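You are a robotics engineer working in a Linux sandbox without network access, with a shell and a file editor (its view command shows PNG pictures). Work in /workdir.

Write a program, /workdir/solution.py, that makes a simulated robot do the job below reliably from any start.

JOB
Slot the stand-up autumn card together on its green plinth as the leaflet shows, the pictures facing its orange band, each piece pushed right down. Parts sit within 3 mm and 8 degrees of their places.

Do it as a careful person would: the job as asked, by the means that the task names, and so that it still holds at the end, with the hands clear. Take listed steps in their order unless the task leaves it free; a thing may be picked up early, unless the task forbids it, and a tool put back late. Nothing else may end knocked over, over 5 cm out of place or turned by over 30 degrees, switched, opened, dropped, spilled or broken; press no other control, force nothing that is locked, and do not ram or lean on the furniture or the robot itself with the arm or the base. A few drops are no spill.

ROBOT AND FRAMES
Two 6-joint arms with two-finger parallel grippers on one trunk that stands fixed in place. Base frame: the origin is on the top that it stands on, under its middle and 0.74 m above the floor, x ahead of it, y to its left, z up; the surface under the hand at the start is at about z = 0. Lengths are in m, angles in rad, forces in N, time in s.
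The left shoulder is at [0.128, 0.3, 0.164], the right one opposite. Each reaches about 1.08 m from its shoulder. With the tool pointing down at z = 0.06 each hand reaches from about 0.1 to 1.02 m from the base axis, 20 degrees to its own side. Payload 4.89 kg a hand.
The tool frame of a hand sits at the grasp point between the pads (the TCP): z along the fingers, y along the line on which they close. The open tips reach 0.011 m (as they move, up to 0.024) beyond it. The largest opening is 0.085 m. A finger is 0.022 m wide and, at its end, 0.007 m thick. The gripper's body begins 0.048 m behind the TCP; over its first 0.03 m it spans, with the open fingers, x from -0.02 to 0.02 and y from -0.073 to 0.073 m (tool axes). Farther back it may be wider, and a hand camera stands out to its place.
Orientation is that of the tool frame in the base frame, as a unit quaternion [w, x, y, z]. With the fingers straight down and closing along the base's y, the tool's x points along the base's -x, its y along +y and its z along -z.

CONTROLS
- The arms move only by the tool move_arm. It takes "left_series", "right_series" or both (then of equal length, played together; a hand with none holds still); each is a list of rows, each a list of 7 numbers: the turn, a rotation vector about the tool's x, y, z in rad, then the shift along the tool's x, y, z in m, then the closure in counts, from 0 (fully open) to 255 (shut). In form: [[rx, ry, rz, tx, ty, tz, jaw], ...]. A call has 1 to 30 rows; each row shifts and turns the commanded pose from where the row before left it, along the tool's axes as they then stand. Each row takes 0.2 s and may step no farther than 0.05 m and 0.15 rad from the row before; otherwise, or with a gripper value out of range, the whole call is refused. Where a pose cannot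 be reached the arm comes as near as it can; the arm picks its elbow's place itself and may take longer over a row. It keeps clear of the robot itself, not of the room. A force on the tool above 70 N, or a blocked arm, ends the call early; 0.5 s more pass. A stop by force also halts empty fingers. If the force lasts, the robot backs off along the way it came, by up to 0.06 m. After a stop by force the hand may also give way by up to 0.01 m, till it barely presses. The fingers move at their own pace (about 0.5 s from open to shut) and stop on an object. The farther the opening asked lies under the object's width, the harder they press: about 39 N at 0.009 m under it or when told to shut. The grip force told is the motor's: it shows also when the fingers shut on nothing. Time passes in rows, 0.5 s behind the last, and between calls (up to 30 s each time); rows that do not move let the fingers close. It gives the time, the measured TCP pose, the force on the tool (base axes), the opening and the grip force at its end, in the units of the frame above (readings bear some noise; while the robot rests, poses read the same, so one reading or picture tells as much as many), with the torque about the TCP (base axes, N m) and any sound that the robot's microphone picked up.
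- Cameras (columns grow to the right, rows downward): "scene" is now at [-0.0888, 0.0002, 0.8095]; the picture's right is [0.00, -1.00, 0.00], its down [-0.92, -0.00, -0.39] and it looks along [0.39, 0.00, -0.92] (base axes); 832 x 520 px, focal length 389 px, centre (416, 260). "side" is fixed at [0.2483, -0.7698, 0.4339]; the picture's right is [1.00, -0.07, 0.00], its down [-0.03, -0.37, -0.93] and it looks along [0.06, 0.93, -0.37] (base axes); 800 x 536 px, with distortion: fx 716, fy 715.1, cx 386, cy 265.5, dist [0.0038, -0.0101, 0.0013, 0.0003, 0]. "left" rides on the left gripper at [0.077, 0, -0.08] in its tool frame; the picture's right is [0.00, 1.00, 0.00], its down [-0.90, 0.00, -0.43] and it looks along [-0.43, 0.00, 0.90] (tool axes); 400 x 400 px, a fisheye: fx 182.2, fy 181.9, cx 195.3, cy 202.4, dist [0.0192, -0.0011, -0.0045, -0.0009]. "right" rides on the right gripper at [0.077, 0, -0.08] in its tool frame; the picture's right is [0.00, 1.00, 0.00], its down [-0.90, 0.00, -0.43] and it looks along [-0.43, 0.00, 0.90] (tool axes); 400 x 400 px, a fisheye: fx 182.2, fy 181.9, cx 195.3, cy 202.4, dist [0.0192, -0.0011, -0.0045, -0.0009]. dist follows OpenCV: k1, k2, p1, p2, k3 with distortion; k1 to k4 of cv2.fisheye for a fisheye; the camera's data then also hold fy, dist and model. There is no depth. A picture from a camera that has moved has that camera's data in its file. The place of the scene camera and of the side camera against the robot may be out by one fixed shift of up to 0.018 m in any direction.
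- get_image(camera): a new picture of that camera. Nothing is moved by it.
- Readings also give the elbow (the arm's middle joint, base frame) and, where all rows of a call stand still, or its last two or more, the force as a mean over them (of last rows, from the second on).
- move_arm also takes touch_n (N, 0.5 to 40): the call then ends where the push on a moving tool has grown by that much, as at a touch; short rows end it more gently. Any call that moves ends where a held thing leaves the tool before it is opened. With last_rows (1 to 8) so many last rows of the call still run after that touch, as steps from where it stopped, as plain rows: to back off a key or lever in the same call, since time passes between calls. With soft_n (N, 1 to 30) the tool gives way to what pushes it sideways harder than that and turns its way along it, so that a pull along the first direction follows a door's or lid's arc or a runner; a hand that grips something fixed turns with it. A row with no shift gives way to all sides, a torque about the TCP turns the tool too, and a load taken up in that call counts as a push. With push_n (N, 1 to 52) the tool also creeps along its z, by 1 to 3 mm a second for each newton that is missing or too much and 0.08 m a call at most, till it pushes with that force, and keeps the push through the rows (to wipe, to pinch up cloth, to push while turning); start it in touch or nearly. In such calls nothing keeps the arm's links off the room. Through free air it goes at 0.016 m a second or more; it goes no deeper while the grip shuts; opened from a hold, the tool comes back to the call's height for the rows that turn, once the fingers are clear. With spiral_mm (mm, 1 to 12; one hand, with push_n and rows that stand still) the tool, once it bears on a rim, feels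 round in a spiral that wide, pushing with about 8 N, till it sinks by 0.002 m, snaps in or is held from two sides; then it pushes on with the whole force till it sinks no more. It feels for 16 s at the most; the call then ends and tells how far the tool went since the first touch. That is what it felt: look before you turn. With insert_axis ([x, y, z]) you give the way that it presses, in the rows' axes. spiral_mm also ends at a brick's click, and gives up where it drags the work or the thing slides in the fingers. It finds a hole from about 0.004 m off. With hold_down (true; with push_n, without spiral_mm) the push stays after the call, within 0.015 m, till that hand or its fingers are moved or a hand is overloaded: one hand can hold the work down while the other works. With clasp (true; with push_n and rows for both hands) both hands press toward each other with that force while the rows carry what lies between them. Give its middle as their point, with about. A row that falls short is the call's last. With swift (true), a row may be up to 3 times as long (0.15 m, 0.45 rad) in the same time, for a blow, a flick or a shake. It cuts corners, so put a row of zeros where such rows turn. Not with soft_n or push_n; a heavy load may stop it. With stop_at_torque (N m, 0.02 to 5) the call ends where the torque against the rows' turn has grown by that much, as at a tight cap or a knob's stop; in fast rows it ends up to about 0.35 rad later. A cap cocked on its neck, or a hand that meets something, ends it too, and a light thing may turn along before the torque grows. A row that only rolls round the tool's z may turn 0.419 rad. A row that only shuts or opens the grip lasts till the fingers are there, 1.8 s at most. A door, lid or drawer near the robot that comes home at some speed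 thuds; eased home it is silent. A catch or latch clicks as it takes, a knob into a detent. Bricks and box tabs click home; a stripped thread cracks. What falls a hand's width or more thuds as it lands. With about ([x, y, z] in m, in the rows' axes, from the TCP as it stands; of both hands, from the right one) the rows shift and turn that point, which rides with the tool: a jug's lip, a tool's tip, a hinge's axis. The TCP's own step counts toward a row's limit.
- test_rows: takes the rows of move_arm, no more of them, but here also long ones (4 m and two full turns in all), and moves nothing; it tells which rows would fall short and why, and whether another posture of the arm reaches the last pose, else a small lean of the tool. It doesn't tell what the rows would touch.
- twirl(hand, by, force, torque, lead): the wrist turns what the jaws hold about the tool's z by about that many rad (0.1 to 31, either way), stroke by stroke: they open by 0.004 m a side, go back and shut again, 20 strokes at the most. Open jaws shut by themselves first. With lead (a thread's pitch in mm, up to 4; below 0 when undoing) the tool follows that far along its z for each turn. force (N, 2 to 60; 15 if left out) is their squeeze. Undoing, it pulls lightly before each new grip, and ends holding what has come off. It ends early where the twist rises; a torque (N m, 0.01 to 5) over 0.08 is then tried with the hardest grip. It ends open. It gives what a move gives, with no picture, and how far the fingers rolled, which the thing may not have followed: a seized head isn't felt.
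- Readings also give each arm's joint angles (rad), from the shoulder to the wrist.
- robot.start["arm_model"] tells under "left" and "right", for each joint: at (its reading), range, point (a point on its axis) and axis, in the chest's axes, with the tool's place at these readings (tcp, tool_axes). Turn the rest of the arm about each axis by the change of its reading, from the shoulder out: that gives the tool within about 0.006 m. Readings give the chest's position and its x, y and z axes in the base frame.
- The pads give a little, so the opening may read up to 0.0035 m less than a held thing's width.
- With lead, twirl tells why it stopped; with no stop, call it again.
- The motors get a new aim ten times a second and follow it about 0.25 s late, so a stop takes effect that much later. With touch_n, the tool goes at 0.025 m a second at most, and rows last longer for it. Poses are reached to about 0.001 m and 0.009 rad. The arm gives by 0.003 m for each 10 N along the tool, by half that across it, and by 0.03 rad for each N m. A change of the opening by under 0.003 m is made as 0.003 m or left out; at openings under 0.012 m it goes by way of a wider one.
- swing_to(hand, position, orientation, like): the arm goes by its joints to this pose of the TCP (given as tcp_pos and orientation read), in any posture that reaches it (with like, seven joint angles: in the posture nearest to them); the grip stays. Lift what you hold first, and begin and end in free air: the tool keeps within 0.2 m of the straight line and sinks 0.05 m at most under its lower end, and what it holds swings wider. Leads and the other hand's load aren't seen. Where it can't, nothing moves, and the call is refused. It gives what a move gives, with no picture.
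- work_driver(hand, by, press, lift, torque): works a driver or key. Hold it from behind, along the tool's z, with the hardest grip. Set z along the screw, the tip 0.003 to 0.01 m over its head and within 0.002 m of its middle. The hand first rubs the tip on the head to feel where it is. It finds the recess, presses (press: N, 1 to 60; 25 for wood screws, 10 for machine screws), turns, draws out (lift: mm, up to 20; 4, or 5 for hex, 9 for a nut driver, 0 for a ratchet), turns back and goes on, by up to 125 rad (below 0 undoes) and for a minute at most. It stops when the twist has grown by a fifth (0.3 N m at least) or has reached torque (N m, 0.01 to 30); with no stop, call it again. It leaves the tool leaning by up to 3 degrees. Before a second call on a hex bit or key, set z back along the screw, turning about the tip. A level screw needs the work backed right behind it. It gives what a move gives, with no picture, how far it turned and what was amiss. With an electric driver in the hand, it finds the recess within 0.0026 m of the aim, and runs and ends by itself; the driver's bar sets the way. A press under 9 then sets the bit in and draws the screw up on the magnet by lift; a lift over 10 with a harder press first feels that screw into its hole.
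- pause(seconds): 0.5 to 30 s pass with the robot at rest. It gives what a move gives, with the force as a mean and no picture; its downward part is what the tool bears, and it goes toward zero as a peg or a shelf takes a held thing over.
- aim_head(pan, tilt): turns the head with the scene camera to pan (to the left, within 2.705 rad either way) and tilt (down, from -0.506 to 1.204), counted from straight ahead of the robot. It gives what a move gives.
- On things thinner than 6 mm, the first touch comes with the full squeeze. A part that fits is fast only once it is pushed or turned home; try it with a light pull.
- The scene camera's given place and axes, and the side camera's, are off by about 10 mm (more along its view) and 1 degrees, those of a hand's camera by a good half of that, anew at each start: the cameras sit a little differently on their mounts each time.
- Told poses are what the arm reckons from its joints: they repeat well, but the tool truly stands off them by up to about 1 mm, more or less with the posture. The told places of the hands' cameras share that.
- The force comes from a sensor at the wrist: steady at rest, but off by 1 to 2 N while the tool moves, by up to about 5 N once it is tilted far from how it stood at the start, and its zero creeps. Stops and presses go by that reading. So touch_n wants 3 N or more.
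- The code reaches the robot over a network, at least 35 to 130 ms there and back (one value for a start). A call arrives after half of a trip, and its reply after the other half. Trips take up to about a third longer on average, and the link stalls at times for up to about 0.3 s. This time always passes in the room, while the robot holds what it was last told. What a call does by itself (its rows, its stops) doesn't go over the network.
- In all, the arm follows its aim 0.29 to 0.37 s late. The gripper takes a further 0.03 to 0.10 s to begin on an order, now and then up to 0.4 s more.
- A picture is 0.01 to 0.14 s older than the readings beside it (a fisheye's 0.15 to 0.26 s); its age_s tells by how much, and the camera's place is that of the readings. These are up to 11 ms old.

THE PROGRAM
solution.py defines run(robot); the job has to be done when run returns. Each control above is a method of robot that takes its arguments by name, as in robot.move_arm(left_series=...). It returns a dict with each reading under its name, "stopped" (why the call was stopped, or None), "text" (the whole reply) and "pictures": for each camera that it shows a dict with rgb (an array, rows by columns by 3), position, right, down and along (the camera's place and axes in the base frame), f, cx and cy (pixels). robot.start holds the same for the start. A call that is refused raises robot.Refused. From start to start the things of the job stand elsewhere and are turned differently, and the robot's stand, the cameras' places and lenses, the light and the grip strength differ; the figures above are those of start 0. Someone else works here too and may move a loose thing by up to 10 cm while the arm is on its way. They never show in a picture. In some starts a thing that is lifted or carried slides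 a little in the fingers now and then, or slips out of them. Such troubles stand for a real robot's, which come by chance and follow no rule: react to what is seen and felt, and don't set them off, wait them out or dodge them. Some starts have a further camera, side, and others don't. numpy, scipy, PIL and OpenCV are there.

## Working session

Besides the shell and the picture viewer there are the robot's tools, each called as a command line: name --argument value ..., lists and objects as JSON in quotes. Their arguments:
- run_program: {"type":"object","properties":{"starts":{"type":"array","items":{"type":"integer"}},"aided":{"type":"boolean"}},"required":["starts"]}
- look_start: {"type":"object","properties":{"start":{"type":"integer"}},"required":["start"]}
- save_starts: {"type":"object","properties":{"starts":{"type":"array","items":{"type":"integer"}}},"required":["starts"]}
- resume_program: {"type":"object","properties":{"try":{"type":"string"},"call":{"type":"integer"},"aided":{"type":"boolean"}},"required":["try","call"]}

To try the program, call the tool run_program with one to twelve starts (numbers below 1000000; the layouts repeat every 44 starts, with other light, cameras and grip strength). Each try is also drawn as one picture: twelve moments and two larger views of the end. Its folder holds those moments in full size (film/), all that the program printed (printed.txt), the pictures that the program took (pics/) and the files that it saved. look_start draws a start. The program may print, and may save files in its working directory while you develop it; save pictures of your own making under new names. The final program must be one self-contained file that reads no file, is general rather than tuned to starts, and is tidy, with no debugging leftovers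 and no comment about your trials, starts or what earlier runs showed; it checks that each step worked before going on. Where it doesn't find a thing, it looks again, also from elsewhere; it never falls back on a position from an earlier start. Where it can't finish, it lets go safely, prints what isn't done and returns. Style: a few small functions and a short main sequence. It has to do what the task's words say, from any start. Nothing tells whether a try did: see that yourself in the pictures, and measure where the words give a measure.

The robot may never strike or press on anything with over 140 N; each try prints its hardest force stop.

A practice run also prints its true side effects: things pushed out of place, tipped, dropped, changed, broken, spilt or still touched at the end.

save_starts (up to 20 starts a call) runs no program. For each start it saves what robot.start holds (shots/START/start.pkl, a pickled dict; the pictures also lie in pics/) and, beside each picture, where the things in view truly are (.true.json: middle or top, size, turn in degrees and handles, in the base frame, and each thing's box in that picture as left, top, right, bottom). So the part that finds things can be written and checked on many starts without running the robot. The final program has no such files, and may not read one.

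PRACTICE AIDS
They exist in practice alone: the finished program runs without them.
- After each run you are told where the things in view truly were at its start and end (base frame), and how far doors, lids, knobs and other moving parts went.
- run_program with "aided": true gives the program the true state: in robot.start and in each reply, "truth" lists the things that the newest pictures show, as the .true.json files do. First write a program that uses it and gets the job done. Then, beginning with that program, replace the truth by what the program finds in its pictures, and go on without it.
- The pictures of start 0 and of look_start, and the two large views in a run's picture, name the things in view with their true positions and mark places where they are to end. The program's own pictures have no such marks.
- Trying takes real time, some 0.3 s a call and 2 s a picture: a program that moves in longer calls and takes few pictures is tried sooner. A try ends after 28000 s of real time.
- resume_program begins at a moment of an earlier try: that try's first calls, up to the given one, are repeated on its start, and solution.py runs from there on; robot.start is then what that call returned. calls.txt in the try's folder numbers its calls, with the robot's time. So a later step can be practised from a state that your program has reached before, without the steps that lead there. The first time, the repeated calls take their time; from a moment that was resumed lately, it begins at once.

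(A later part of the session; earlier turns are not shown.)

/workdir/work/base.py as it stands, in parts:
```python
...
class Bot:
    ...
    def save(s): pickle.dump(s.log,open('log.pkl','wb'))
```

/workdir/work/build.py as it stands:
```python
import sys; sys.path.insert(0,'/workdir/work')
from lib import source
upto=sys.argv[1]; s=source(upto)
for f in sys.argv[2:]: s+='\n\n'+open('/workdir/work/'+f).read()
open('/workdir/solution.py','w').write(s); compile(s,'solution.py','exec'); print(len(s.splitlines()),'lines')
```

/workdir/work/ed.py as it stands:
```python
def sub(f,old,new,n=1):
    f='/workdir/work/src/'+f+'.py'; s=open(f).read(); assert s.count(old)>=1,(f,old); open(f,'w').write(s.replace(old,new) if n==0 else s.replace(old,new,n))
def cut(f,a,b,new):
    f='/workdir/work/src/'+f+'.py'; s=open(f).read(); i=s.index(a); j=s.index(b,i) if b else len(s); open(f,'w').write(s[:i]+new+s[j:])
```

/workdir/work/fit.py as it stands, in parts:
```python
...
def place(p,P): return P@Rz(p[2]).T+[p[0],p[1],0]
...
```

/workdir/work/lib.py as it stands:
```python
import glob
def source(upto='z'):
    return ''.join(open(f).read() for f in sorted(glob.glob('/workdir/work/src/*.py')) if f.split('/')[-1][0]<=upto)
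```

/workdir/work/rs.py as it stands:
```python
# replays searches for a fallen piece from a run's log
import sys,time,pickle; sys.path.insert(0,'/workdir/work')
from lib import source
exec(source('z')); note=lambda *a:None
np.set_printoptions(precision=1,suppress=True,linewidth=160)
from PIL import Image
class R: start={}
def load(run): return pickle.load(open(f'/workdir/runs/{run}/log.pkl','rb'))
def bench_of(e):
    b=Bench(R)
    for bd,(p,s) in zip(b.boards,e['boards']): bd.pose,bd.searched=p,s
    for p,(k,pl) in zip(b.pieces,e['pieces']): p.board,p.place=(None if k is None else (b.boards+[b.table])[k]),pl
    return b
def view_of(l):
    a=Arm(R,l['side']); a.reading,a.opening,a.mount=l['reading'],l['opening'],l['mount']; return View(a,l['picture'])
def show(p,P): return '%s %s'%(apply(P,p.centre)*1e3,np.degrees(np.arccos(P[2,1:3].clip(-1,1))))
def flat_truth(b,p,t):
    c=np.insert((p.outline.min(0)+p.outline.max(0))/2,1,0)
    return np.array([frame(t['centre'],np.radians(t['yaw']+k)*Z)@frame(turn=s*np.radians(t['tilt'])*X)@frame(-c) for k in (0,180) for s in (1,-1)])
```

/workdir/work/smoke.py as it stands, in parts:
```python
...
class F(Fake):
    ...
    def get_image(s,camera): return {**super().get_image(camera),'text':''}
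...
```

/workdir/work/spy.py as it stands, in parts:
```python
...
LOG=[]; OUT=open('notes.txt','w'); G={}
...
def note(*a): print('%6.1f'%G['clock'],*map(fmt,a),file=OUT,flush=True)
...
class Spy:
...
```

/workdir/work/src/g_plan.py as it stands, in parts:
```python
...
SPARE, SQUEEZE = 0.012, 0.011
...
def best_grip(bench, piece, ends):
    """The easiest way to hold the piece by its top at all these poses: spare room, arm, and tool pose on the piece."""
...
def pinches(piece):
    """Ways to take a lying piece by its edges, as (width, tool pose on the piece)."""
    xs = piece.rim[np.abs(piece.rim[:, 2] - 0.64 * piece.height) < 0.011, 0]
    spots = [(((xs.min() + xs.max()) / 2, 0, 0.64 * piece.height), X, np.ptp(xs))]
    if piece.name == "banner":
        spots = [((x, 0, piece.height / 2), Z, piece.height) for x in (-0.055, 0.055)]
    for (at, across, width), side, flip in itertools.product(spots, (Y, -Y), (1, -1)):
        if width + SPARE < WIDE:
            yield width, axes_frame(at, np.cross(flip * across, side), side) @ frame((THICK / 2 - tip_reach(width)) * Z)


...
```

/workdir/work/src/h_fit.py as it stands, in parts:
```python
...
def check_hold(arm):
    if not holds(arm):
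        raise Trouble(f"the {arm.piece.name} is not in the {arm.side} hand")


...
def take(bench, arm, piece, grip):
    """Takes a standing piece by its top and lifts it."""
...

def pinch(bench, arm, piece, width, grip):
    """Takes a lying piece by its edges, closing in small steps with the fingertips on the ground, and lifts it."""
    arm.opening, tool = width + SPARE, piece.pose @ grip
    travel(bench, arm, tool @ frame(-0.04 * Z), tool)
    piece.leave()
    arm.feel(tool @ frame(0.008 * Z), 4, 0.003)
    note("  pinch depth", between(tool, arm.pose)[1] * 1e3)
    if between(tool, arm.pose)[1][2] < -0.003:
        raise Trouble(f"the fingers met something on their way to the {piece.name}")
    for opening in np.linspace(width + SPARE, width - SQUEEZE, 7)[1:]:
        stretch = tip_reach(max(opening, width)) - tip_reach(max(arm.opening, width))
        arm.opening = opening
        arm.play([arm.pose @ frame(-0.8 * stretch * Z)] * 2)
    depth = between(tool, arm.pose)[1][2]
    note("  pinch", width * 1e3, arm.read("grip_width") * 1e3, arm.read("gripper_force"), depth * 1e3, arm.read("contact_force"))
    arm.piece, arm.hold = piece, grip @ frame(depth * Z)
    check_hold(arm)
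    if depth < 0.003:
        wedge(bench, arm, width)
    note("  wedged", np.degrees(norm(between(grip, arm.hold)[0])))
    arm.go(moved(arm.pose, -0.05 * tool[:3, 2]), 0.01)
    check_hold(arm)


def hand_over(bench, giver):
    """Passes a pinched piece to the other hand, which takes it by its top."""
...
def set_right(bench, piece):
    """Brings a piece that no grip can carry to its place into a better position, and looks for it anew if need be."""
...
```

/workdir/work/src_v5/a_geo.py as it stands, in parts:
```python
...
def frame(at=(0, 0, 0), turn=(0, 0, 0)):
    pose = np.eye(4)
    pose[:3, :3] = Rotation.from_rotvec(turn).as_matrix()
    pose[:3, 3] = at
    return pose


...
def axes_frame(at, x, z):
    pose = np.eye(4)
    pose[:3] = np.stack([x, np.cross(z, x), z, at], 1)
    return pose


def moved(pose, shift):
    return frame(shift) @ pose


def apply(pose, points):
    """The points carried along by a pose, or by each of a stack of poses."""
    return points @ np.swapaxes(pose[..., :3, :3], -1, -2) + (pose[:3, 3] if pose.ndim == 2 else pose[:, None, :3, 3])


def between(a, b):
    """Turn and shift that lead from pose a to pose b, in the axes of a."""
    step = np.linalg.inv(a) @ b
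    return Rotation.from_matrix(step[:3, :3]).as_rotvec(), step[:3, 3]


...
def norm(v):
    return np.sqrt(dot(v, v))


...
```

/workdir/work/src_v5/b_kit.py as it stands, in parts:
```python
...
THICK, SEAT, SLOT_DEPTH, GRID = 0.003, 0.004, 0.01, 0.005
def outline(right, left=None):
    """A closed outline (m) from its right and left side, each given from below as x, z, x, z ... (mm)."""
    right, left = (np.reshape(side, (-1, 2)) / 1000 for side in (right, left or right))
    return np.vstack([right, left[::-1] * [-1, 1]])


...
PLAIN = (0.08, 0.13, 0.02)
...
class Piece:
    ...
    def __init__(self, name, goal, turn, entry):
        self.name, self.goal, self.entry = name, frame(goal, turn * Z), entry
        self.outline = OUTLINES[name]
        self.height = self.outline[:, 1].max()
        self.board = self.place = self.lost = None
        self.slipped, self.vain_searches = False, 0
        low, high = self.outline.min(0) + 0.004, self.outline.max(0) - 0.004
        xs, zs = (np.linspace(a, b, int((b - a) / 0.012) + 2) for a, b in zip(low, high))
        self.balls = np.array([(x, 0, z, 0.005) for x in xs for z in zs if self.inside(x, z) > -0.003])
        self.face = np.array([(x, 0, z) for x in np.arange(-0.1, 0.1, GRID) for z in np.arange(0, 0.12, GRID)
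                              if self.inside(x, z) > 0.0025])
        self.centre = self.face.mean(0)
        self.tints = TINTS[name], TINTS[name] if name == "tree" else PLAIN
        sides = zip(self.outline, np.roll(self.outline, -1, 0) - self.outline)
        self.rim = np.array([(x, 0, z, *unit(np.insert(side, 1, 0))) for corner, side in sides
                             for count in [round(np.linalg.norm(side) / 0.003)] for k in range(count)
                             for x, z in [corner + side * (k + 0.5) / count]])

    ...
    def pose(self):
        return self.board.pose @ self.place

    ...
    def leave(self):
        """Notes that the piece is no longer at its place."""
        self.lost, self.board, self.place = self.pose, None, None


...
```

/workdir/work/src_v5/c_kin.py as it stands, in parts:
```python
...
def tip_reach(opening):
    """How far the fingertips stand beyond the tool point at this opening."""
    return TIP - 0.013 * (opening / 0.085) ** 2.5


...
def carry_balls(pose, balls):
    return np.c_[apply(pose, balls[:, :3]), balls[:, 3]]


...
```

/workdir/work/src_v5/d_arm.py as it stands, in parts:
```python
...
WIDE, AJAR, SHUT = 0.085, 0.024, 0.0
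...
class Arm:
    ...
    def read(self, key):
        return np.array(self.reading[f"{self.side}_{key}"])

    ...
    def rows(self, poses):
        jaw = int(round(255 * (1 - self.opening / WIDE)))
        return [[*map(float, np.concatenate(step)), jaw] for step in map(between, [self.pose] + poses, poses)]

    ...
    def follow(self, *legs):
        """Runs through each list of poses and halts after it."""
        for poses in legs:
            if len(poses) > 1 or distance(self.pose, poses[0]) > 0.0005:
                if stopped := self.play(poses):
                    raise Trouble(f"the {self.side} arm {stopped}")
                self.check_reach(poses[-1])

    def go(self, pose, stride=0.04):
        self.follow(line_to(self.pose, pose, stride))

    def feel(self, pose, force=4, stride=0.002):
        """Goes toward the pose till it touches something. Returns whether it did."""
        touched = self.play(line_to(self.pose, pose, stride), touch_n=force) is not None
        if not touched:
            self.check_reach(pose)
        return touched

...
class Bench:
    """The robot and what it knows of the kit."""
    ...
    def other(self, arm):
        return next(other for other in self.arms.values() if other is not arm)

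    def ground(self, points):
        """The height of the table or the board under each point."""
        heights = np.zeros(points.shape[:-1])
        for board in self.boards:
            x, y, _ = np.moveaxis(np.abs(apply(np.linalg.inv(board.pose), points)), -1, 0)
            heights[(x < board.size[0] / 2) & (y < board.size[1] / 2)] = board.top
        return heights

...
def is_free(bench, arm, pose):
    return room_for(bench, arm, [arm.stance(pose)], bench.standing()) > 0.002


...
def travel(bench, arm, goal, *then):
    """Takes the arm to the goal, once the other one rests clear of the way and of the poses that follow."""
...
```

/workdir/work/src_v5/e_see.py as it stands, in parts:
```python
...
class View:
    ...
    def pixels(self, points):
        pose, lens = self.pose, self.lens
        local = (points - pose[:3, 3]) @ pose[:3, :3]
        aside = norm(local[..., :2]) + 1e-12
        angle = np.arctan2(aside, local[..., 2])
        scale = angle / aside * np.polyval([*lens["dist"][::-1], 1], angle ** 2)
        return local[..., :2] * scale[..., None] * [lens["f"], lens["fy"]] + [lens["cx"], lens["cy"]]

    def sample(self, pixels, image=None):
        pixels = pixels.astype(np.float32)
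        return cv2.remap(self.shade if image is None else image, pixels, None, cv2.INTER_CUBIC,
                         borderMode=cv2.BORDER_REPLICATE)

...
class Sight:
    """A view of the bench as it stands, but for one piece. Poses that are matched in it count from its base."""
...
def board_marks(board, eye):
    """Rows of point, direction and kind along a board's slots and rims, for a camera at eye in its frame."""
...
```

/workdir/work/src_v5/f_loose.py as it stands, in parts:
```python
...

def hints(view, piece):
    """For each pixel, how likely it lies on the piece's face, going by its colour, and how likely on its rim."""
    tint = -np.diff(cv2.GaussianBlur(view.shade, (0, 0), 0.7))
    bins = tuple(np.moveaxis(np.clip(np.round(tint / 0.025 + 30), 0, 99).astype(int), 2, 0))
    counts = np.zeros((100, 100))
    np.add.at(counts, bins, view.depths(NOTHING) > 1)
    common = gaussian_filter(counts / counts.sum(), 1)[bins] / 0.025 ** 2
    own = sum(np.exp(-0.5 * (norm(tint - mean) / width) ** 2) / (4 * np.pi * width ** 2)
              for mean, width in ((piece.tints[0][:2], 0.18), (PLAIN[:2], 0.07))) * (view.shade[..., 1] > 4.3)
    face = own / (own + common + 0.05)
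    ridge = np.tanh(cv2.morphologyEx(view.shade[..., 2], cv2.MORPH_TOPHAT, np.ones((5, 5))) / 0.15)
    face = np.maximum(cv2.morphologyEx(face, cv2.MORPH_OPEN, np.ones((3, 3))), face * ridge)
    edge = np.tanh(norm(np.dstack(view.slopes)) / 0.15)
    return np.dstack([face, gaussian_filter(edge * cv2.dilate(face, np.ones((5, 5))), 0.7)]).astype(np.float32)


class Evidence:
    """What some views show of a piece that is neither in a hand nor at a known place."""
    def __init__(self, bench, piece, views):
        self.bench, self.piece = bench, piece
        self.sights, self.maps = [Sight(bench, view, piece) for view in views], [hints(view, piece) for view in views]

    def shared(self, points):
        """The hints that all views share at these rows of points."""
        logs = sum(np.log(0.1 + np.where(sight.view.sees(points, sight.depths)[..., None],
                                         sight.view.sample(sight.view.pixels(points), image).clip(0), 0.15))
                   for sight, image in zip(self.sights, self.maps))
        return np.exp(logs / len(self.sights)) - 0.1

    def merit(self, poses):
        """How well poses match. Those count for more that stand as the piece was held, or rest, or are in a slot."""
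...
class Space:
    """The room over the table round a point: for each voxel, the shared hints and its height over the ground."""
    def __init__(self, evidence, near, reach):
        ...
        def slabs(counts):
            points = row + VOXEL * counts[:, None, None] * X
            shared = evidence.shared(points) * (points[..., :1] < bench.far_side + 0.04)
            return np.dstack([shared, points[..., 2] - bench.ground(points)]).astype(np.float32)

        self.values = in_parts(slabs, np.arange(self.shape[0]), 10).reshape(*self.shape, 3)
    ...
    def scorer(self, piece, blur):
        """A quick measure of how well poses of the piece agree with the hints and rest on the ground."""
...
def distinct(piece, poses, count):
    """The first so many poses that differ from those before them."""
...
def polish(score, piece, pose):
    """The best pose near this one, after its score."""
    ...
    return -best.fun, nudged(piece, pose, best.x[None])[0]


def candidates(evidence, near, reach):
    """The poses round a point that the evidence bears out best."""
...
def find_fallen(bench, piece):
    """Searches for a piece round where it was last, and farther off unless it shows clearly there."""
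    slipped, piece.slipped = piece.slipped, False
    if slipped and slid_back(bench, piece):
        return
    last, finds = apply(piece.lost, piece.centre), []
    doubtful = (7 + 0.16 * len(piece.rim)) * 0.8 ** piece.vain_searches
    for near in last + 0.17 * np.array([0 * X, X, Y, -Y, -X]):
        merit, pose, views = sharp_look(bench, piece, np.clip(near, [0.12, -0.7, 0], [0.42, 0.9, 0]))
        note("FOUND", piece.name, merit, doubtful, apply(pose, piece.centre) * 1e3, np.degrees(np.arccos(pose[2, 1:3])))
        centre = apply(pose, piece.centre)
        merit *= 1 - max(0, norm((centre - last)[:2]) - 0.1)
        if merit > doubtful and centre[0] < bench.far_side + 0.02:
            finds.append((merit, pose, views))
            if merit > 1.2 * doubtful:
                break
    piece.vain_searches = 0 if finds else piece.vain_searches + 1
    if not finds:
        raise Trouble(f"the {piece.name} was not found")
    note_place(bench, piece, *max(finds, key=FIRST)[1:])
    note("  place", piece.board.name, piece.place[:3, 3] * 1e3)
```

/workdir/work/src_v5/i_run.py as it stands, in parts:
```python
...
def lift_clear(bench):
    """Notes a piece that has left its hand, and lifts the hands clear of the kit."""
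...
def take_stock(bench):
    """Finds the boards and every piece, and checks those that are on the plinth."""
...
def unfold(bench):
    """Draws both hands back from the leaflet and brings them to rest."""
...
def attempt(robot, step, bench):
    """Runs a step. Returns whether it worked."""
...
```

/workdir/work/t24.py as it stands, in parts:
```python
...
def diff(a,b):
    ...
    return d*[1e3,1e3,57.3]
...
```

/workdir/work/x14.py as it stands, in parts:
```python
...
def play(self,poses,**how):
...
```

View /workdir/work/a.png

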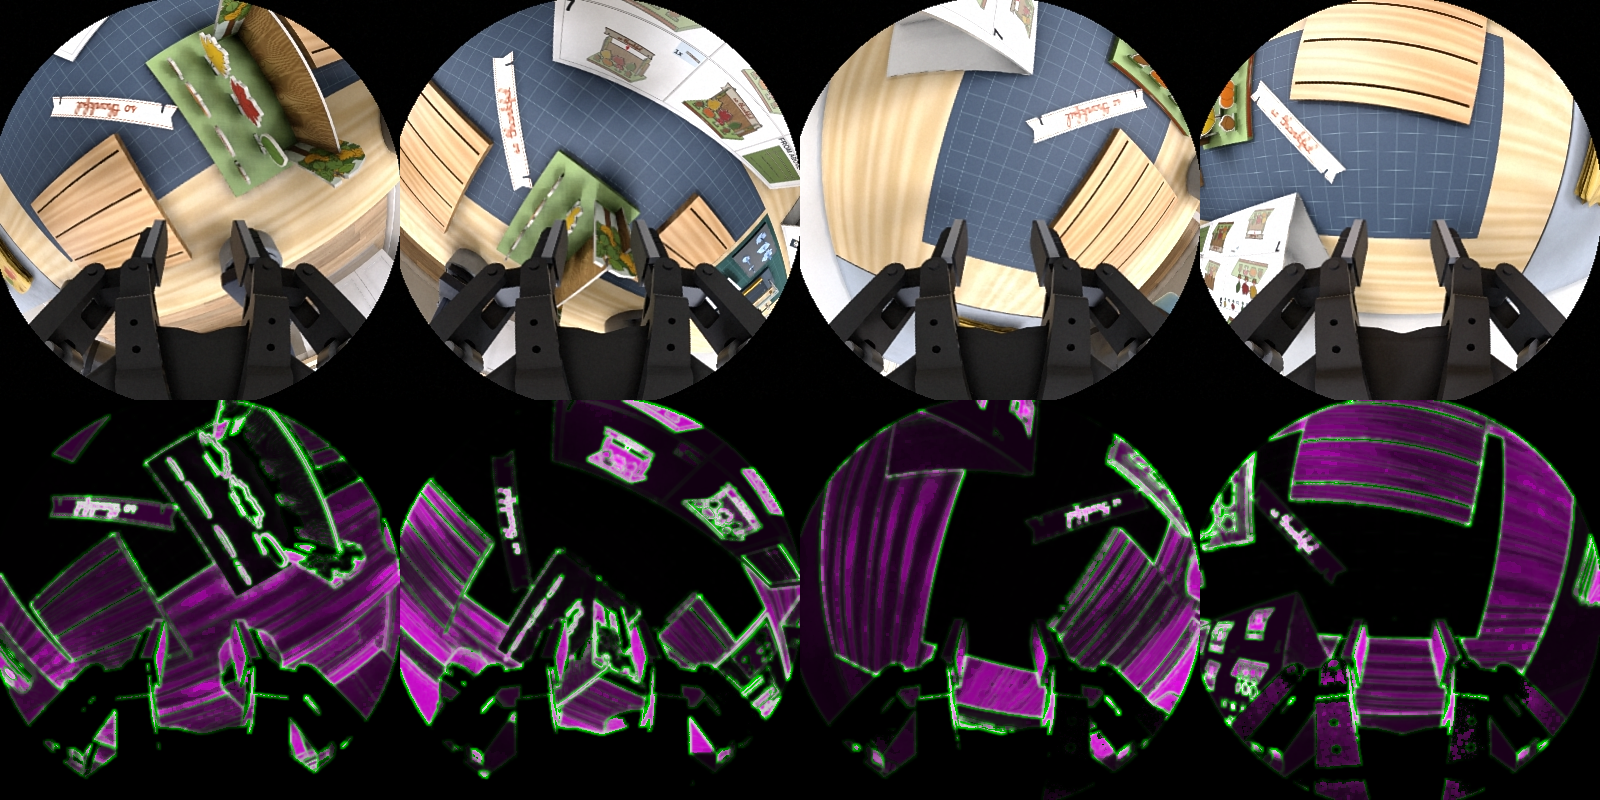

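```bash
cd /workdir/work; for f in t33 t34 t35 t36 t37 t38 t39 t40; do echo "== $f: $(grep -v '^import\|^from' $f.py | head -4 | cut -c1-170)"; done; cd ../runs; grep -c FOUND 0{16,17,25,26,28,32,34,36,37}_*/notes.txt | grep -v ':0' | tr '\n' ' '
```

```text
== t33: def show(run,ns,c,half=45,piece=None):
    L=pickle.load(open(f'../runs/{run}/log.pkl','rb')); ims=[];lab=[]
    for l in L:
        if ns[0]<=l['n']<=ns[1]:
== t34: ims=[];lab=[]
for f in sorted(glob.glob('../runs/026_start36/pics/*.png')):
    n=int(f.split('/')[-1][:3]); j=json.load(open(f[:-4]+'.json'))
    if 'scene' in f or 'side' in f: continue
== t35: L=pickle.load(open('../runs/026_start1/log.pkl','rb'))
for l in L:
    if 660<l['n']<=690:
        b=state(l); v=view_of(l); v.arm.calibrated=True
== t36: L=pickle.load(open('../runs/026_start29/log.pkl','rb'))
ls=[l for l in L if 270<l['n']<=335]; print([l['n'] for l in ls])
ls=[l for l in ls if l['n']>285][:9]
b=state(ls[0]); p=b.pieces[6]; p.lost=frame((0.345,-0.187,0.1))
== t37: G_={}; exec(source('z'),G_); exec(open('/workdir/work/aid.py').read(),G_); globals().update({k:v for k,v in G_.items() if k[0]!='_'}); G_['note']=lambda *a:None
n=int(sys.argv[1]); b=Bench(Fake(n)); from_truth(b,things(n))
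for a in b.arms.values(): a.calibrated=True
seen=set()
== t38: G_={}; exec(source('z'),G_); exec(open('/workdir/work/aid.py').read(),G_); globals().update({k:v for k,v in G_.items() if k[0]!='_'}); G_['note']=lambda *a:None
n=int(sys.argv[1]); b=Bench(Fake(n)); from_truth(b,things(n))
for a in b.arms.values(): a.calibrated=True
rng=np.random.default_rng(0)
== t39: N='acorn acorn pumpkin toadstool birch maple beech backdrop tree tree banner'.split()
for f in sorted(glob.glob('/workdir/runs/028_*/log.pkl')+glob.glob('/workdir/runs/027_*/log.pkl')):
    L=pickle.load(open(f,'rb')); out=[]
    for k in (4,5,6):
== t40: G_={}; exec(source('z'),G_); globals().update({k:v for k,v in G_.items() if k[0]!='_'}); G_['note']=lambda *a:print(*a)
np.set_printoptions(precision=1,suppress=True,linewidth=170)
L=pickle.load(open('/workdir/runs/034_start133/log.pkl','rb')); e=[l for l in L if l['n']<=292][-1]; e0=[l for l in L if l['n']<292][-1]
b=Bench(Fake(1))
017_start14/notes.txt:1 017_start17/notes.txt:15 017_start22/notes.txt:1 017_start9/notes.txt:12 025_start17/notes.txt:3 025_start9/notes.txt:271 026_start1/notes.txt:3 026_start18/notes.txt:10 026_start26/notes.txt:15 026_start29/notes.txt:11 026_start33/notes.txt:2 026_start36/notes.txt:3 026_start8/notes.txt:2 028_start29/notes.txt:2 028_start36/notes.txt:8 028_start41/notes.txt:7 032_start41/notes.txt:2 034_start132/notes.txt:13 034_start133/notes.txt:15 034_start138/notes.txt:3 036_start202/notes.txt:2 037_start181/notes.txt:18 037_start187/notes.txt:9 
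```

```bash
cd /workdir/work; cat > mkset.py <<'EOF'
from rs import *
import glob,collections
cases=[]
for f in sorted(glob.glob('/workdir/runs/0*/notes.txt')):
    run=f.split('/')[-2]
    if run<'017' or run in('025_start9',): continue
    F=[l.split() for l in open(f) if ' FOUND ' in l]
    if not F: continue
    try: L=load(run)
    except Exception: continue
    cnt=collections.Counter()
    for w in F:
        t,name=float(w[0]),w[2]; ls=[l for l in L if t-110<l['reading']['clock']<=t+0.06][-9:]
        if len(ls)<9 or ls[0]['piece'] is not None: continue
        b=bench_of(ls[0]); ps=[q for q in b.pieces if q.name==name and q.board is None]
        if not ps: continue
        known=[apply(q.pose,q.centre) for q in b.pieces if q.name==name and q.board]
        ts=[x for l in ls[:5] for x in l['truth'] or [] if name in x['name'] and x['size'][1]<0.005 and all(norm(k-x['centre'])>0.015 for k in known)]
        if not ts: continue
        x=ts[0]; P=np.array([view_of(l).pose[:3,3] for l in ls[:5]]); near=P.mean(0)
        if np.ptp(norm((P-near)[:,:2]))>0.05 or norm(near[:2]-x['centre'][:2])>0.15: continue
        key=tuple(np.round(np.array(x['centre'])/0.02)); cnt[key]+=1
        if cnt[key]<=(3 if name in('banner','backdrop') else 1): cases.append(dict(run=run,name=name,t=x,near=near,views=[{k:v for k,v in l.items() if k!='truth'} for l in ls],clock=t))
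pickle.dump(cases,open('cases.pkl','wb')); print(len(cases),collections.Counter(c['name'] for c in cases))
EOF
python mkset.py; cat > reg.py <<'EOF'
from rs import *
cases=pickle.load(open('cases.pkl','rb')); k,m=map(int,sys.argv[1:3]); only=sys.argv[3:]
for i,c in list(enumerate(cases))[k::m]:
    if only and c['name'] not in only and str(i) not in only: continue
    b=bench_of(c['views'][0]); p=[q for q in b.pieces if q.name==c['name'] and q.board is None][0]; views=[view_of(l) for l in c['views'][:5]]
    T=flat_truth(b,p,c['t']); p.lost=frame(c['near']); ev=Evidence(b,p,views); C=distinct(p,candidates(ev,c['near'],0.15),60)
    mid=np.insert((p.outline.min(0)+p.outline.max(0))/2,1,0); d=norm(apply(C,mid[None])[:,0]-c['t']['centre']); M=ev.merit(C)
    print('%2d %-13s %-9s tilt%3d err%4.0f merit%4.0f bar%3.0f false%4.0f truth%4.0f %s'%(i,c['run'],c['name'],c['t']['tilt'],d[0]*1e3,M[0],7+0.16*len(p.rim),max([0,*M[d>0.025]]),max(polish(ev.merit,p,P)[0] for P in T[np.argsort(-ev.merit(T))[:2]]),'' if d[0]<0.012 else 'MISS'),flush=True)
EOF
export OMP_NUM_THREADS=1; (python reg.py 0 2 > /tmp/r0 & python reg.py 1 2 > /tmp/r1; wait); sort -n /tmp/r0 /tmp/r1 | tee reg_a.txt
```

```text
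26 Counter({'tree': 10, 'backdrop': 6, 'banner': 4, 'maple': 3, 'acorn': 1, 'pumpkin': 1, 'beech': 1})
 0 028_start29   acorn     tilt  0 err   1 merit  10 bar 14 false   9 truth  12 
 1 028_start36   maple     tilt 90 err   1 merit  40 bar 21 false   7 truth  42 
 2 028_start36   maple     tilt 90 err   1 merit  41 bar 21 false  10 truth  42 
 3 028_start36   maple     tilt 90 err   0 merit  38 bar 21 false  11 truth  40 
 4 028_start41   tree      tilt 90 err   1 merit 142 bar 32 false  30 truth 146 
 5 032_start41   tree      tilt 90 err   1 merit 134 bar 32 false  34 truth 140 
 6 032_start41   tree      tilt 80 err   0 merit  97 bar 32 false  30 truth  98 
 7 034_start132  pumpkin   tilt 90 err   1 merit  12 bar 16 false   5 truth  12 
 8 034_start138  tree      tilt 73 err   1 merit 137 bar 32 false  52 truth 143 
 9 034_start138  tree      tilt 74 err   1 merit 144 bar 32 false  43 truth 154 
10 034_start138  tree      tilt 78 err   1 merit 151 bar 32 false  46 truth 156 
11 036_start202  tree      tilt  2 err   1 merit  59 bar 32 false  22 truth  68 
12 036_start202  tree      tilt 70 err   2 merit  90 bar 32 false  30 truth  96 
13 037_start181  beech     tilt103 err   1 merit  86 bar 20 false  34 truth  87 
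14 037_start181  backdrop  tilt 90 err 119 merit  10 bar 44 false  10 truth  62 MISS
15 037_start181  backdrop  tilt 90 err  92 merit  11 bar 44 false  11 truth  60 MISS
16 037_start181  backdrop  tilt 90 err 146 merit   9 bar 44 false   9 truth  61 MISS
17 037_start181  backdrop  tilt 73 err  95 merit  22 bar 44 false  22 truth  86 MISS
18 037_start181  backdrop  tilt 73 err  98 merit  22 bar 44 false  22 truth  95 MISS
19 037_start181  backdrop  tilt 73 err 255 merit  15 bar 44 false  15 truth  65 MISS
20 037_start187  tree      tilt 99 err   0 merit 133 bar 32 false  24 truth 136 
21 037_start187  tree      tilt 78 err   1 merit  96 bar 32 false  26 truth  98 
22 037_start187  banner    tilt 90 err   1 merit  96 bar 33 false  51 truth 101 
23 037_start187  banner    tilt 90 err 107 merit  40 bar 33 false  40 truth  80 MISS
24 037_start187  banner    tilt 90 err 108 merit  47 bar 33 false  47 truth  74 MISS
25 037_start187  banner    tilt 90 err 147 merit  51 bar 33 false  51 truth  59 MISS
```

```bash
cd /workdir/work; cat > t45.py <<'EOF'
from rs import *
cases=pickle.load(open('cases.pkl','rb')); rows=[]
for i in map(int,sys.argv[1:]):
    c=cases[i]; b=bench_of(c['views'][0]); p=[q for q in b.pieces if q.name==c['name'] and q.board is None][0]; views=[view_of(l) for l in c['views'][:5]]
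    T=flat_truth(b,p,c['t']); p.lost=frame(c['near']); ev=Evidence(b,p,views); T=T[[ev.merit(T).argmax()]]; sp=Space(ev,c['near'],0.15)
    C=candidates(ev,c['near'],0.15)[:1]
    print(i,'quick true',sp.scorer(p,1.2)(T)*100,sp.scorer(p,0.5)(T)*100,'best',sp.scorer(p,0.5)(C)*100,show(p,T[0]),show(p,C[0]))
    for v in views: px=v.sample(v.pixels(apply(T,p.face)))[0]; print('   ',np.round(np.median(np.exp(px)-25,0)),np.round(np.median(-np.diff(px),0)*100),end='')
    print()
    rows.append(np.hstack([c['views'][k]['picture']['rgb'] for k in (0,2)]+[(np.dstack([m,m[...,:1]])*255).astype('u1') for m in ev.maps[0:3:2]]))
Image.fromarray(np.vstack(rows)).save('a.png')
EOF
python t45.py 14 17 23
```

```text
14 quick true [24.8] [26.9] best [34.1] [344.3 234.7  17. ] [ 0. 90.] [278.8 265.6 112.5] [84.8 91.5]
    [221. 210. 199.] [4. 4.]    [220. 209. 201.] [4. 4.]    [254. 245. 237.] [3. 3.]    [254. 250. 243.] [2. 3.]    [250. 240. 232.] [4. 3.]
17 quick true [20.3] [24.2] best [31.4] [381.4 235.7  15.5] [17. 73.] [284.7 257.   27.1] [ 5.6 85.4]
    [241. 231. 223.] [4. 3.]    [203. 193. 184.] [5. 4.]    [251. 241. 233.] [4. 3.]    [240. 230. 222.] [4. 3.]    [255. 255. 255.] [0. 0.]
23 quick true [31.8] [35.6] best [31.7] [313.9  41.1   2. ] [ 0. 90.] [277.8 125.5  14.3] [173.8  84.2]
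    [255. 254. 253.] [0. 1.]    [255. 254. 253.] [0. 1.]    [255. 254. 254.] [0. 0.]    [255. 255. 253.] [0. 1.]    [255. 254. 253.] [0. 1.]
```

View /workdir/work/a.png

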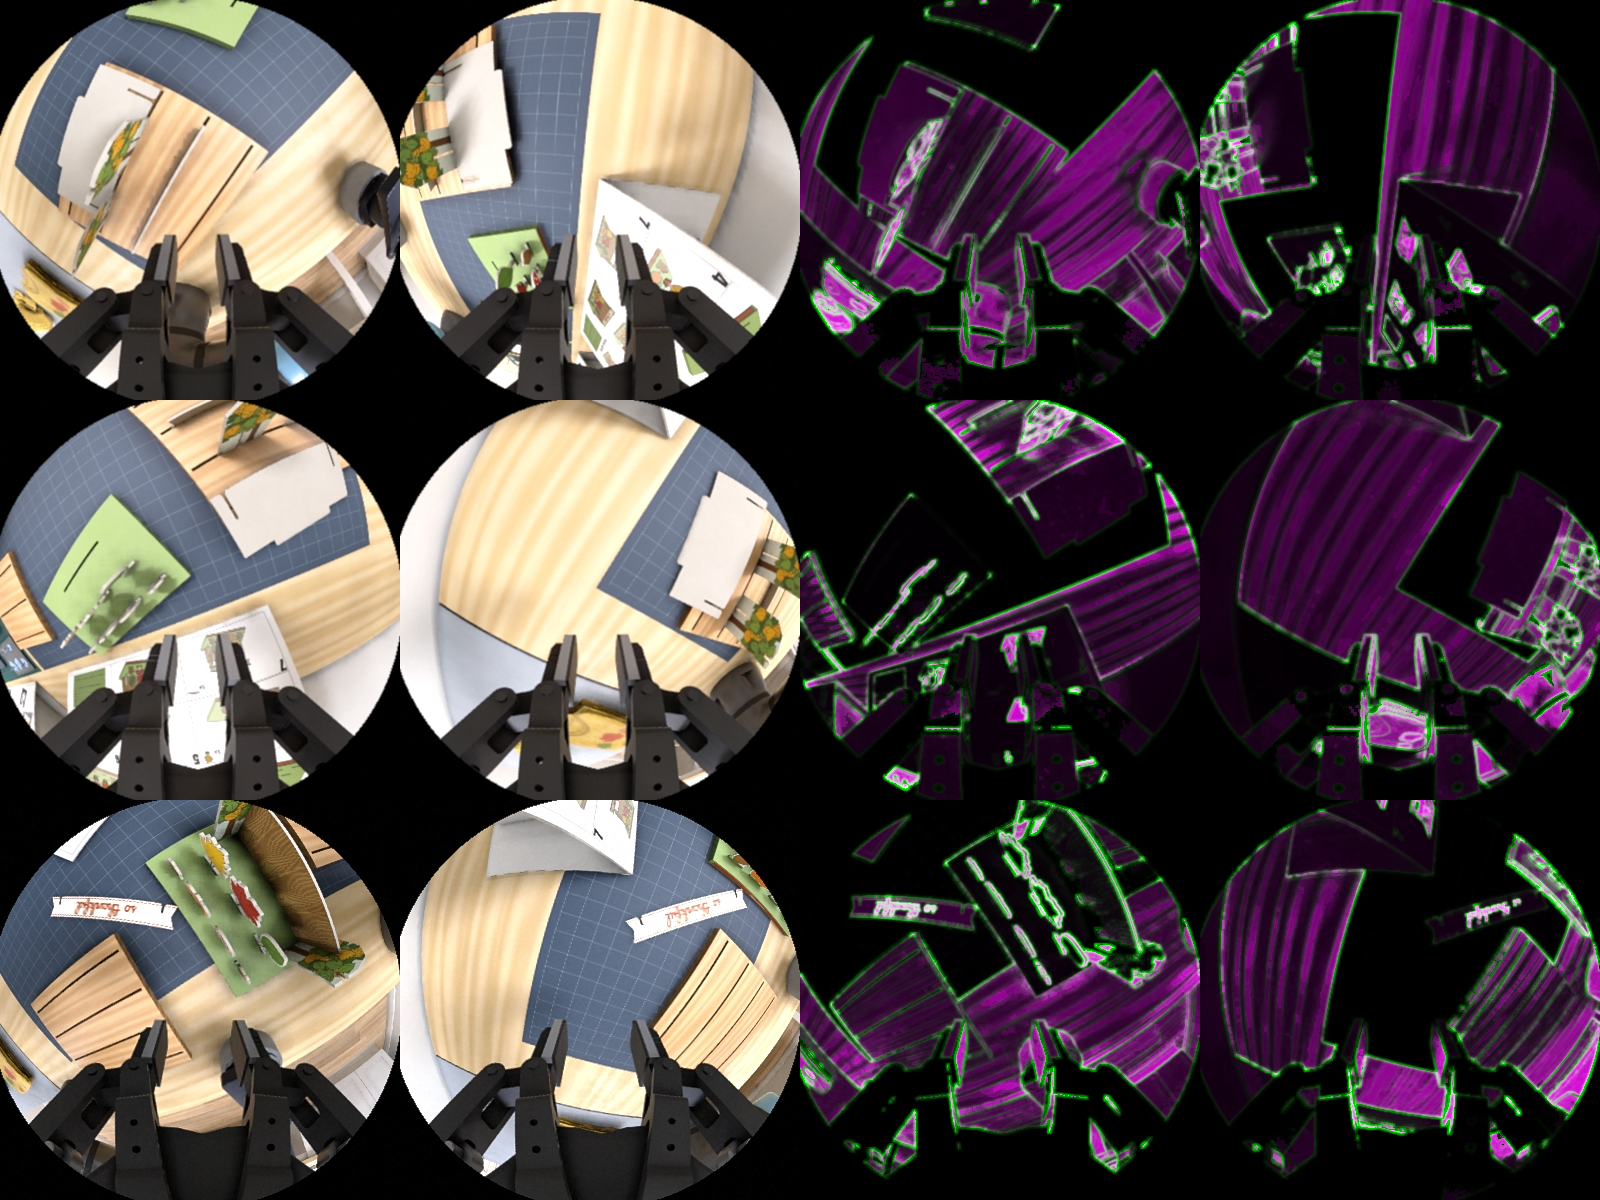

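```bash
cd /workdir/work; cat > /tmp/e.py <<'EOF'
import sys; sys.path.insert(0,'/workdir/work')
from ed import *
sub('f_loose','def hints(view, piece):','def hints(view, piece, boards):')
sub('f_loose','''    face = own / (own + common + 0.05)
''','''    white = np.exp(-0.5 * (norm(tint - np.array(PLAIN[:2]) / 3) / 0.06) ** 2) * (view.shade[..., 1] > 5.15)
    face = np.maximum(own / (own + common + 0.05), 0.8 * white)
''')
sub('f_loose','''    edge = np.tanh(norm(np.dstack(view.slopes)) / 0.15)
    return np.dstack([face, gaussian_filter(edge * cv2.dilate(face, np.ones((5, 5))), 0.7)]).astype(np.float32)
''','''    edge, new = np.tanh(norm(np.dstack(view.slopes)) / 0.15) * cv2.dilate(face, np.ones((5, 5))), np.ones(face.shape)
    for board in boards:
        for pixel in view.pixels(apply(board.pose, board_marks(board, Z)[:, :3])):
            cv2.circle(new, np.round(pixel).astype(int), 4, 0.4, -1)
    return np.dstack([face, gaussian_filter(edge * new, 0.7)]).astype(np.float32)
''')
sub('f_loose','''        self.sights, self.maps = [Sight(bench, view, piece) for view in views], [hints(view, piece) for view in views]
''','''        self.sights = [Sight(bench, view, piece) for view in views]
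        self.maps = [hints(view, piece, bench.boards) for view in views]
''')
EOF
python /tmp/e.py; export OMP_NUM_THREADS=1; (python reg.py 0 2 > /tmp/r0 & python reg.py 1 2 > /tmp/r1; wait); sort -n /tmp/r0 /tmp/r1 | tee reg_b.txt
```

```text
 0 028_start29   acorn     tilt  0 err 108 merit  20 bar 14 false  20 truth  12 MISS
 1 028_start36   maple     tilt 90 err   1 merit  49 bar 21 false   8 truth  51 
 2 028_start36   maple     tilt 90 err   1 merit  71 bar 21 false  12 truth  73 
 3 028_start36   maple     tilt 90 err   0 merit  76 bar 21 false  14 truth  77 
 4 028_start41   tree      tilt 90 err   0 merit 151 bar 32 false  27 truth 156 
 5 032_start41   tree      tilt 90 err   1 merit 149 bar 32 false  41 truth 151 
 6 032_start41   tree      tilt 80 err   1 merit 109 bar 32 false  23 truth 112 
 7 034_start132  pumpkin   tilt 90 err   1 merit  30 bar 16 false   4 truth  30 
 8 034_start138  tree      tilt 73 err   1 merit 115 bar 32 false  45 truth 127 
 9 034_start138  tree      tilt 74 err   2 merit 133 bar 32 false  38 truth 137 
10 034_start138  tree      tilt 78 err   1 merit 143 bar 32 false  42 truth 146 
11 036_start202  tree      tilt  2 err   2 merit  53 bar 32 false  16 truth  59 
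12 036_start202  tree      tilt 70 err   1 merit  92 bar 32 false  20 truth  92 
13 037_start181  beech     tilt103 err   0 merit  79 bar 20 false  32 truth  81 
14 037_start181  backdrop  tilt 90 err   0 merit 117 bar 44 false  26 truth 119 
15 037_start181  backdrop  tilt 90 err   0 merit 119 bar 44 false  26 truth 123 
16 037_start181  backdrop  tilt 90 err   2 merit 119 bar 44 false  23 truth 124 
17 037_start181  backdrop  tilt 73 err   2 merit 228 bar 44 false  26 truth 231 
18 037_start181  backdrop  tilt 73 err   2 merit 250 bar 44 false  26 truth 254 
19 037_start181  backdrop  tilt 73 err   2 merit 108 bar 44 false  15 truth 114 
20 037_start187  tree      tilt 99 err   1 merit 149 bar 32 false  45 truth 151 
21 037_start187  tree      tilt 78 err   0 merit 101 bar 32 false  36 truth 108 
22 037_start187  banner    tilt 90 err   1 merit 173 bar 33 false  82 truth 174 
23 037_start187  banner    tilt 90 err   1 merit 175 bar 33 false  64 truth 176 
24 037_start187  banner    tilt 90 err   1 merit 139 bar 33 false  62 truth 140 
25 037_start187  banner    tilt 90 err   1 merit 113 bar 33 false  52 truth 115 
```

```bash
cd /workdir/work; python t45.py 0; grep "FOUND\|TROUBLE\|  back\|place" /workdir/runs/028_start29/notes.txt | cut -c1-140 | head
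```

```text
0 quick true [51.6] [59.4] best [50.5] [392.5 -26.1  35.7] [90.  0.] [497.4 -42.9  17.6] [51.7 80.4]
    [158. 166. 156.] [-5.  6.]    [118.  88.  45.] [ 8. 49.]    [106.  78.  39.] [20. 52.]    [178. 187. 176.] [-2.  5.]    [107. 111.  98.] [-4. 10.]
 201.9 TROUBLE 114 the right arm did not arrive: stopped in row 5 (right hand): the held thing left the tool; the commanded pose is now the 
 265.1   back acorn plinth -10.23 -12.95 45
 350.4 FOUND acorn 18.29 16.30 [392.3 -26.1  35.8] [89.8  0.6]
 450.2 FOUND acorn 19.73 16.30 [392.4 -26.2  35.2] [89.8  0.7]
 450.2   place table [391.9 -26.2  14. ]
 601.9 TROUBLE 312 the right arm did not arrive: stopped in row 3 (right hand): the held thing left the tool; the commanded pose is now the 
 685.4   back toadstool small holder 33.22 6.66 59
```

View /workdir/work/a.png

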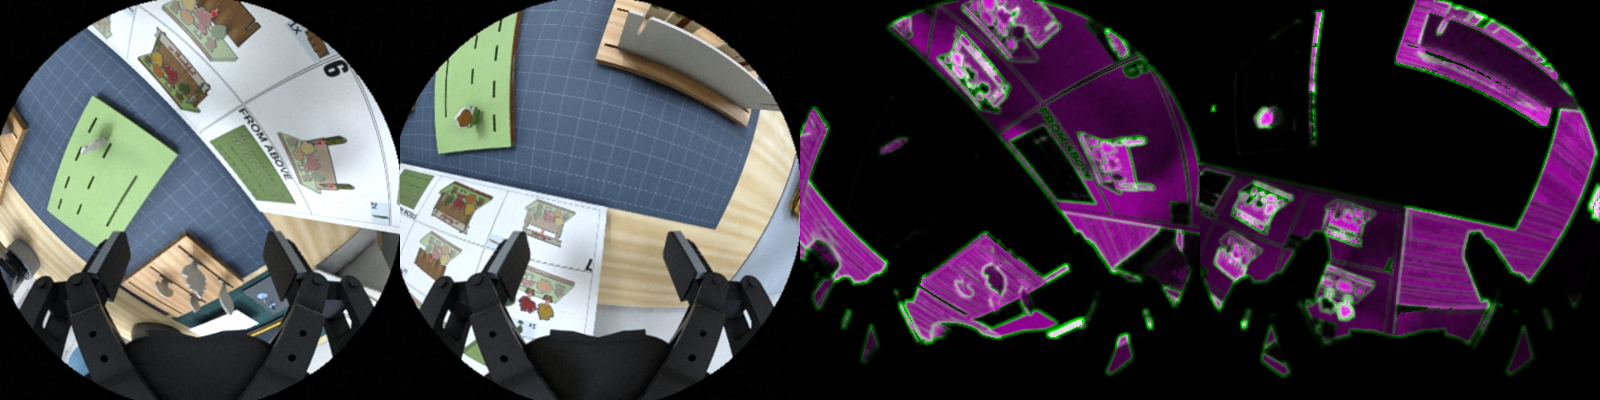

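```bash
cd /workdir/work; cat > /tmp/e.py <<'EOF'
import sys; sys.path.insert(0,'/workdir/work')
from ed import *
sub('f_loose','''        """The hints that all views share at these rows of points."""''','''        """The hints that all views share at these rows of points. They fade out toward the leaflet."""''')
sub('f_loose','''        return np.exp(logs / len(self.sights)) - 0.1
''','''        fading = np.clip(20 * (self.bench.far_side + 0.03 - points[..., :1]), 0, 1)
        return (np.exp(logs / len(self.sights)) - 0.1) * fading
''')
sub('f_loose','''            shared = evidence.shared(points) * (points[..., :1] < bench.far_side + 0.04)
            return np.dstack([shared, points[..., 2] - bench.ground(points)]).astype(np.float32)
''','''            return np.dstack([evidence.shared(points), points[..., 2] - bench.ground(points)]).astype(np.float32)
''')
sub('f_loose','if merit > 1.2 * doubtful:','if merit > (1.2 + 0.5 * piece.misses) * doubtful:')
sub('b_kit','self.slipped, self.vain_searches = False, 0','self.slipped, self.vain_searches, self.misses = False, 0, 0')
sub('h_fit','''    travel(bench, arm, tool @ frame(-0.04 * Z), tool)
    piece.leave()
''','''    travel(bench, arm, tool @ frame(-0.04 * Z), tool)
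    piece.leave()
    piece.misses += 1
''')
sub('h_fit','''    arm.go(moved(arm.pose, -0.05 * tool[:3, 2]), 0.01)
    check_hold(arm)
''','''    arm.go(moved(arm.pose, -0.05 * tool[:3, 2]), 0.01)
    check_hold(arm)
    piece.misses = 0
''')
EOF
python /tmp/e.py; export OMP_NUM_THREADS=1; (python reg.py 0 2 0 4 2 14 18 24 > /tmp/r0 & python reg.py 1 2 1 7 13 17 19 25 > /tmp/r1; wait); sort -n /tmp/r0 /tmp/r1
```

```text
 0 028_start29   acorn     tilt  0 err   0 merit  11 bar 14 false   5 truth  12 
 1 028_start36   maple     tilt 90 err   1 merit  50 bar 21 false   6 truth  51 
 2 028_start36   maple     tilt 90 err   2 merit  71 bar 21 false   8 truth  73 
 4 028_start41   tree      tilt 90 err   1 merit 108 bar 32 false  25 truth 112 
 7 034_start132  pumpkin   tilt 90 err   1 merit  30 bar 16 false   4 truth  30 
13 037_start181  beech     tilt103 err   1 merit  80 bar 20 false  32 truth  82 
14 037_start181  backdrop  tilt 90 err   1 merit 115 bar 44 false  27 truth 119 
17 037_start181  backdrop  tilt 73 err   1 merit 228 bar 44 false  29 truth 232 
18 037_start181  backdrop  tilt 73 err   1 merit 247 bar 44 false  31 truth 254 
19 037_start181  backdrop  tilt 73 err   0 merit 110 bar 44 false  13 truth 114 
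24 037_start187  banner    tilt 90 err   1 merit 139 bar 33 false  63 truth 140 
25 037_start187  banner    tilt 90 err   1 merit 114 bar 33 false  54 truth 114 
```

```bash
cd /workdir/work; cp -r src src_v6; cat > /tmp/e.py <<'EOF'
import sys; sys.path.insert(0,'/workdir/work')
from ed import *
sub('g_plan','''    for (at, across, width), side, flip in itertools.product(spots, (Y, -Y), (1, -1)):
        if width + SPARE < WIDE:
            yield width, axes_frame(at, np.cross(flip * across, side), side) @ frame((THICK / 2 - tip_reach(width)) * Z)
''','''    if piece.name == "backdrop":
        spots = [((x, 0, piece.height - WIDE / 2), Z, WIDE) for x in (-0.067, 0.067)]
    for (at, across, width), side, flip in itertools.product(spots, (Y, -Y), (1, -1)):
        yield width, axes_frame(at, np.cross(flip * across, side), side) @ frame((THICK / 2 - tip_reach(width)) * Z)
''')
sub('d_arm','jaw = int(round(255 * (1 - self.opening / WIDE)))','jaw = max(0, round(255 * (1 - self.opening / WIDE)))')
sub('h_fit','''def pinch(bench''','''def straddle(arm, tool):
    """Brings the fingers down round a piece as wide as they open: one against its edge first, then the other."""
    first = 1 if tool[2, 1] > 0 else -1
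    tip = first * WIDE / 2 * Y + tip_reach(WIDE) * Z

    def tilted(turn, aside, depth):
        return tool @ frame(tip + [0, first * aside, depth], first * turn * X) @ frame(-tip)

    arm.go(tilted(0.08, 0.004, -0.015), 0.01)
    depth = 0.002
    if arm.feel(tilted(0.08, 0.004, depth + 0.002), 4, 0.002):
        depth = (apply(np.linalg.inv(tool) @ arm.pose, tip) - tip)[2] - 0.0015
    note("  heel", depth * 1e3, arm.read("contact_force"))
    arm.follow([tilted(0.08, aside, depth) for aside in np.linspace(0.004, -0.0015, 6)])
    note("  slid", arm.read("contact_force"))
    arm.play([tilted(turn, -0.0015, depth) for turn in np.linspace(0.08, 0, 8)])
    note("  rolled", arm.read("contact_force"), arm.read("wrist_torque") * 10)
    arm.feel(tilted(0, -0.0015, depth + 0.012), 22, 0.002)
    note("  pressed", between(tool, arm.pose)[1] * 1e3, arm.read("contact_force"), arm.read("wrist_torque") * 10, arm.read("grip_width") * 1e3)
    arm.go(arm.pose @ frame(-0.008 * Z))


def pinch(bench''')
sub('h_fit','''    arm.feel(tool @ frame(0.008 * Z), 4, 0.003)
''','''    if width == WIDE:
        straddle(arm, tool)
    arm.feel(arm.pose @ frame((0.008 - between(tool, arm.pose)[1][2]) * Z), 4, 0.003)
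''')
sub('h_fit','''np.linspace(width + SPARE, width - SQUEEZE, 7)[1:]''','''np.linspace(arm.opening, width - SQUEEZE, 7)[1:]''')
sub('h_fit','''arm.opening, tool = width + SPARE, piece.pose @ grip''','''arm.opening, tool = min(width + SPARE, WIDE), piece.pose @ grip''')
EOF
python /tmp/e.py; python - <<'EOF'
from rs import *
b=Bench(R)
for p in b.pieces: print(p.name,[round(w*1e3,1) for w,_ in pinches(p)][:1],end=' ')
EOF
cat > x15.py <<'EOF'
def run(robot):
    robot=Spy(robot); LOG.clear(); b=Bench(robot); p=b.pieces[7]
    try:
        unfold(b); take_stock(b); rng=np.random.default_rng(len(LOG))
        room,arm,grip=best_grip(b,p,[p.pose]); take(b,arm,p,grip); best=None
        for _ in range(3000):
            x,y,yaw,s=rng.uniform(0.2,0.4),rng.uniform(-0.1,0.6),rng.uniform(0,6.28),rng.choice([-1,1])
            pose=frame((x,y,0.008),yaw*Z)@frame(turn=s*0.7*X); flat=frame((x,y,0.03),yaw*Z)@frame(turn=s*1.57*X)
            k=carry_balls(flat,p.balls); k[:,2]=0.01
            c=min(np.min([norm(np.maximum(np.abs(apply(np.linalg.inv(bd.pose),k[:,:3]))-[*bd.size/2,1],0)) for bd in b.boards]),0.02,b.far_side-k[:,0].max(),k[:,0].min()-0.15)
            if best and c<=best[0]: continue
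            if all(is_free(b,arm,moved(pose@arm.hold,u*Z)) for u in (0.02,0.1)): best=(c,pose)
        note('lay',best[0]*1e3,best[1][:3,3]*1e3)
        travel(b,arm,moved(best[1]@arm.hold,0.08*Z)); arm.go(best[1]@arm.hold); arm.grip(0.04); arm.go(arm.pose@frame(-0.06*Z))
        p.lost=best[1]; arm.piece=None; lift_clear(b)
        for k in range(3):
            if p.board is None and p in b.missing: find_fallen(b,p)
            note('RESUME',G['n'],repr(p.place.round(5).tolist()) if p.board else None)
            if attempt(robot,lambda b:set_right(b,p),b):
                arm=next((a for a in b.arms.values() if a.piece),None)
                if arm:
                    robot.get_image(camera=arm.side)
                    if attempt(robot,lambda b:hand_over(b,arm),b): note('DONE',p.board and p.board.name); break
            lift_clear(b)
            if G['clock']>520: break
        robot.get_image(camera='scene')
    except Exception: note(traceback.format_exc())
    pickle.dump(LOG,open('log.pkl','wb'))
EOF
python build.py z spy.py x15.py
```

```text
acorn [np.float64(25.1)] acorn [np.float64(25.1)] pumpkin [np.float64(45.5)] toadstool [np.float64(39.0)] birch [np.float64(48.2)] maple [np.float64(55.6)] beech [np.float64(35.2)] backdrop [85.0] tree [np.float64(61.0)] tree [np.float64(61.0)] banner [np.float64(30.0)] 1941 lines
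```

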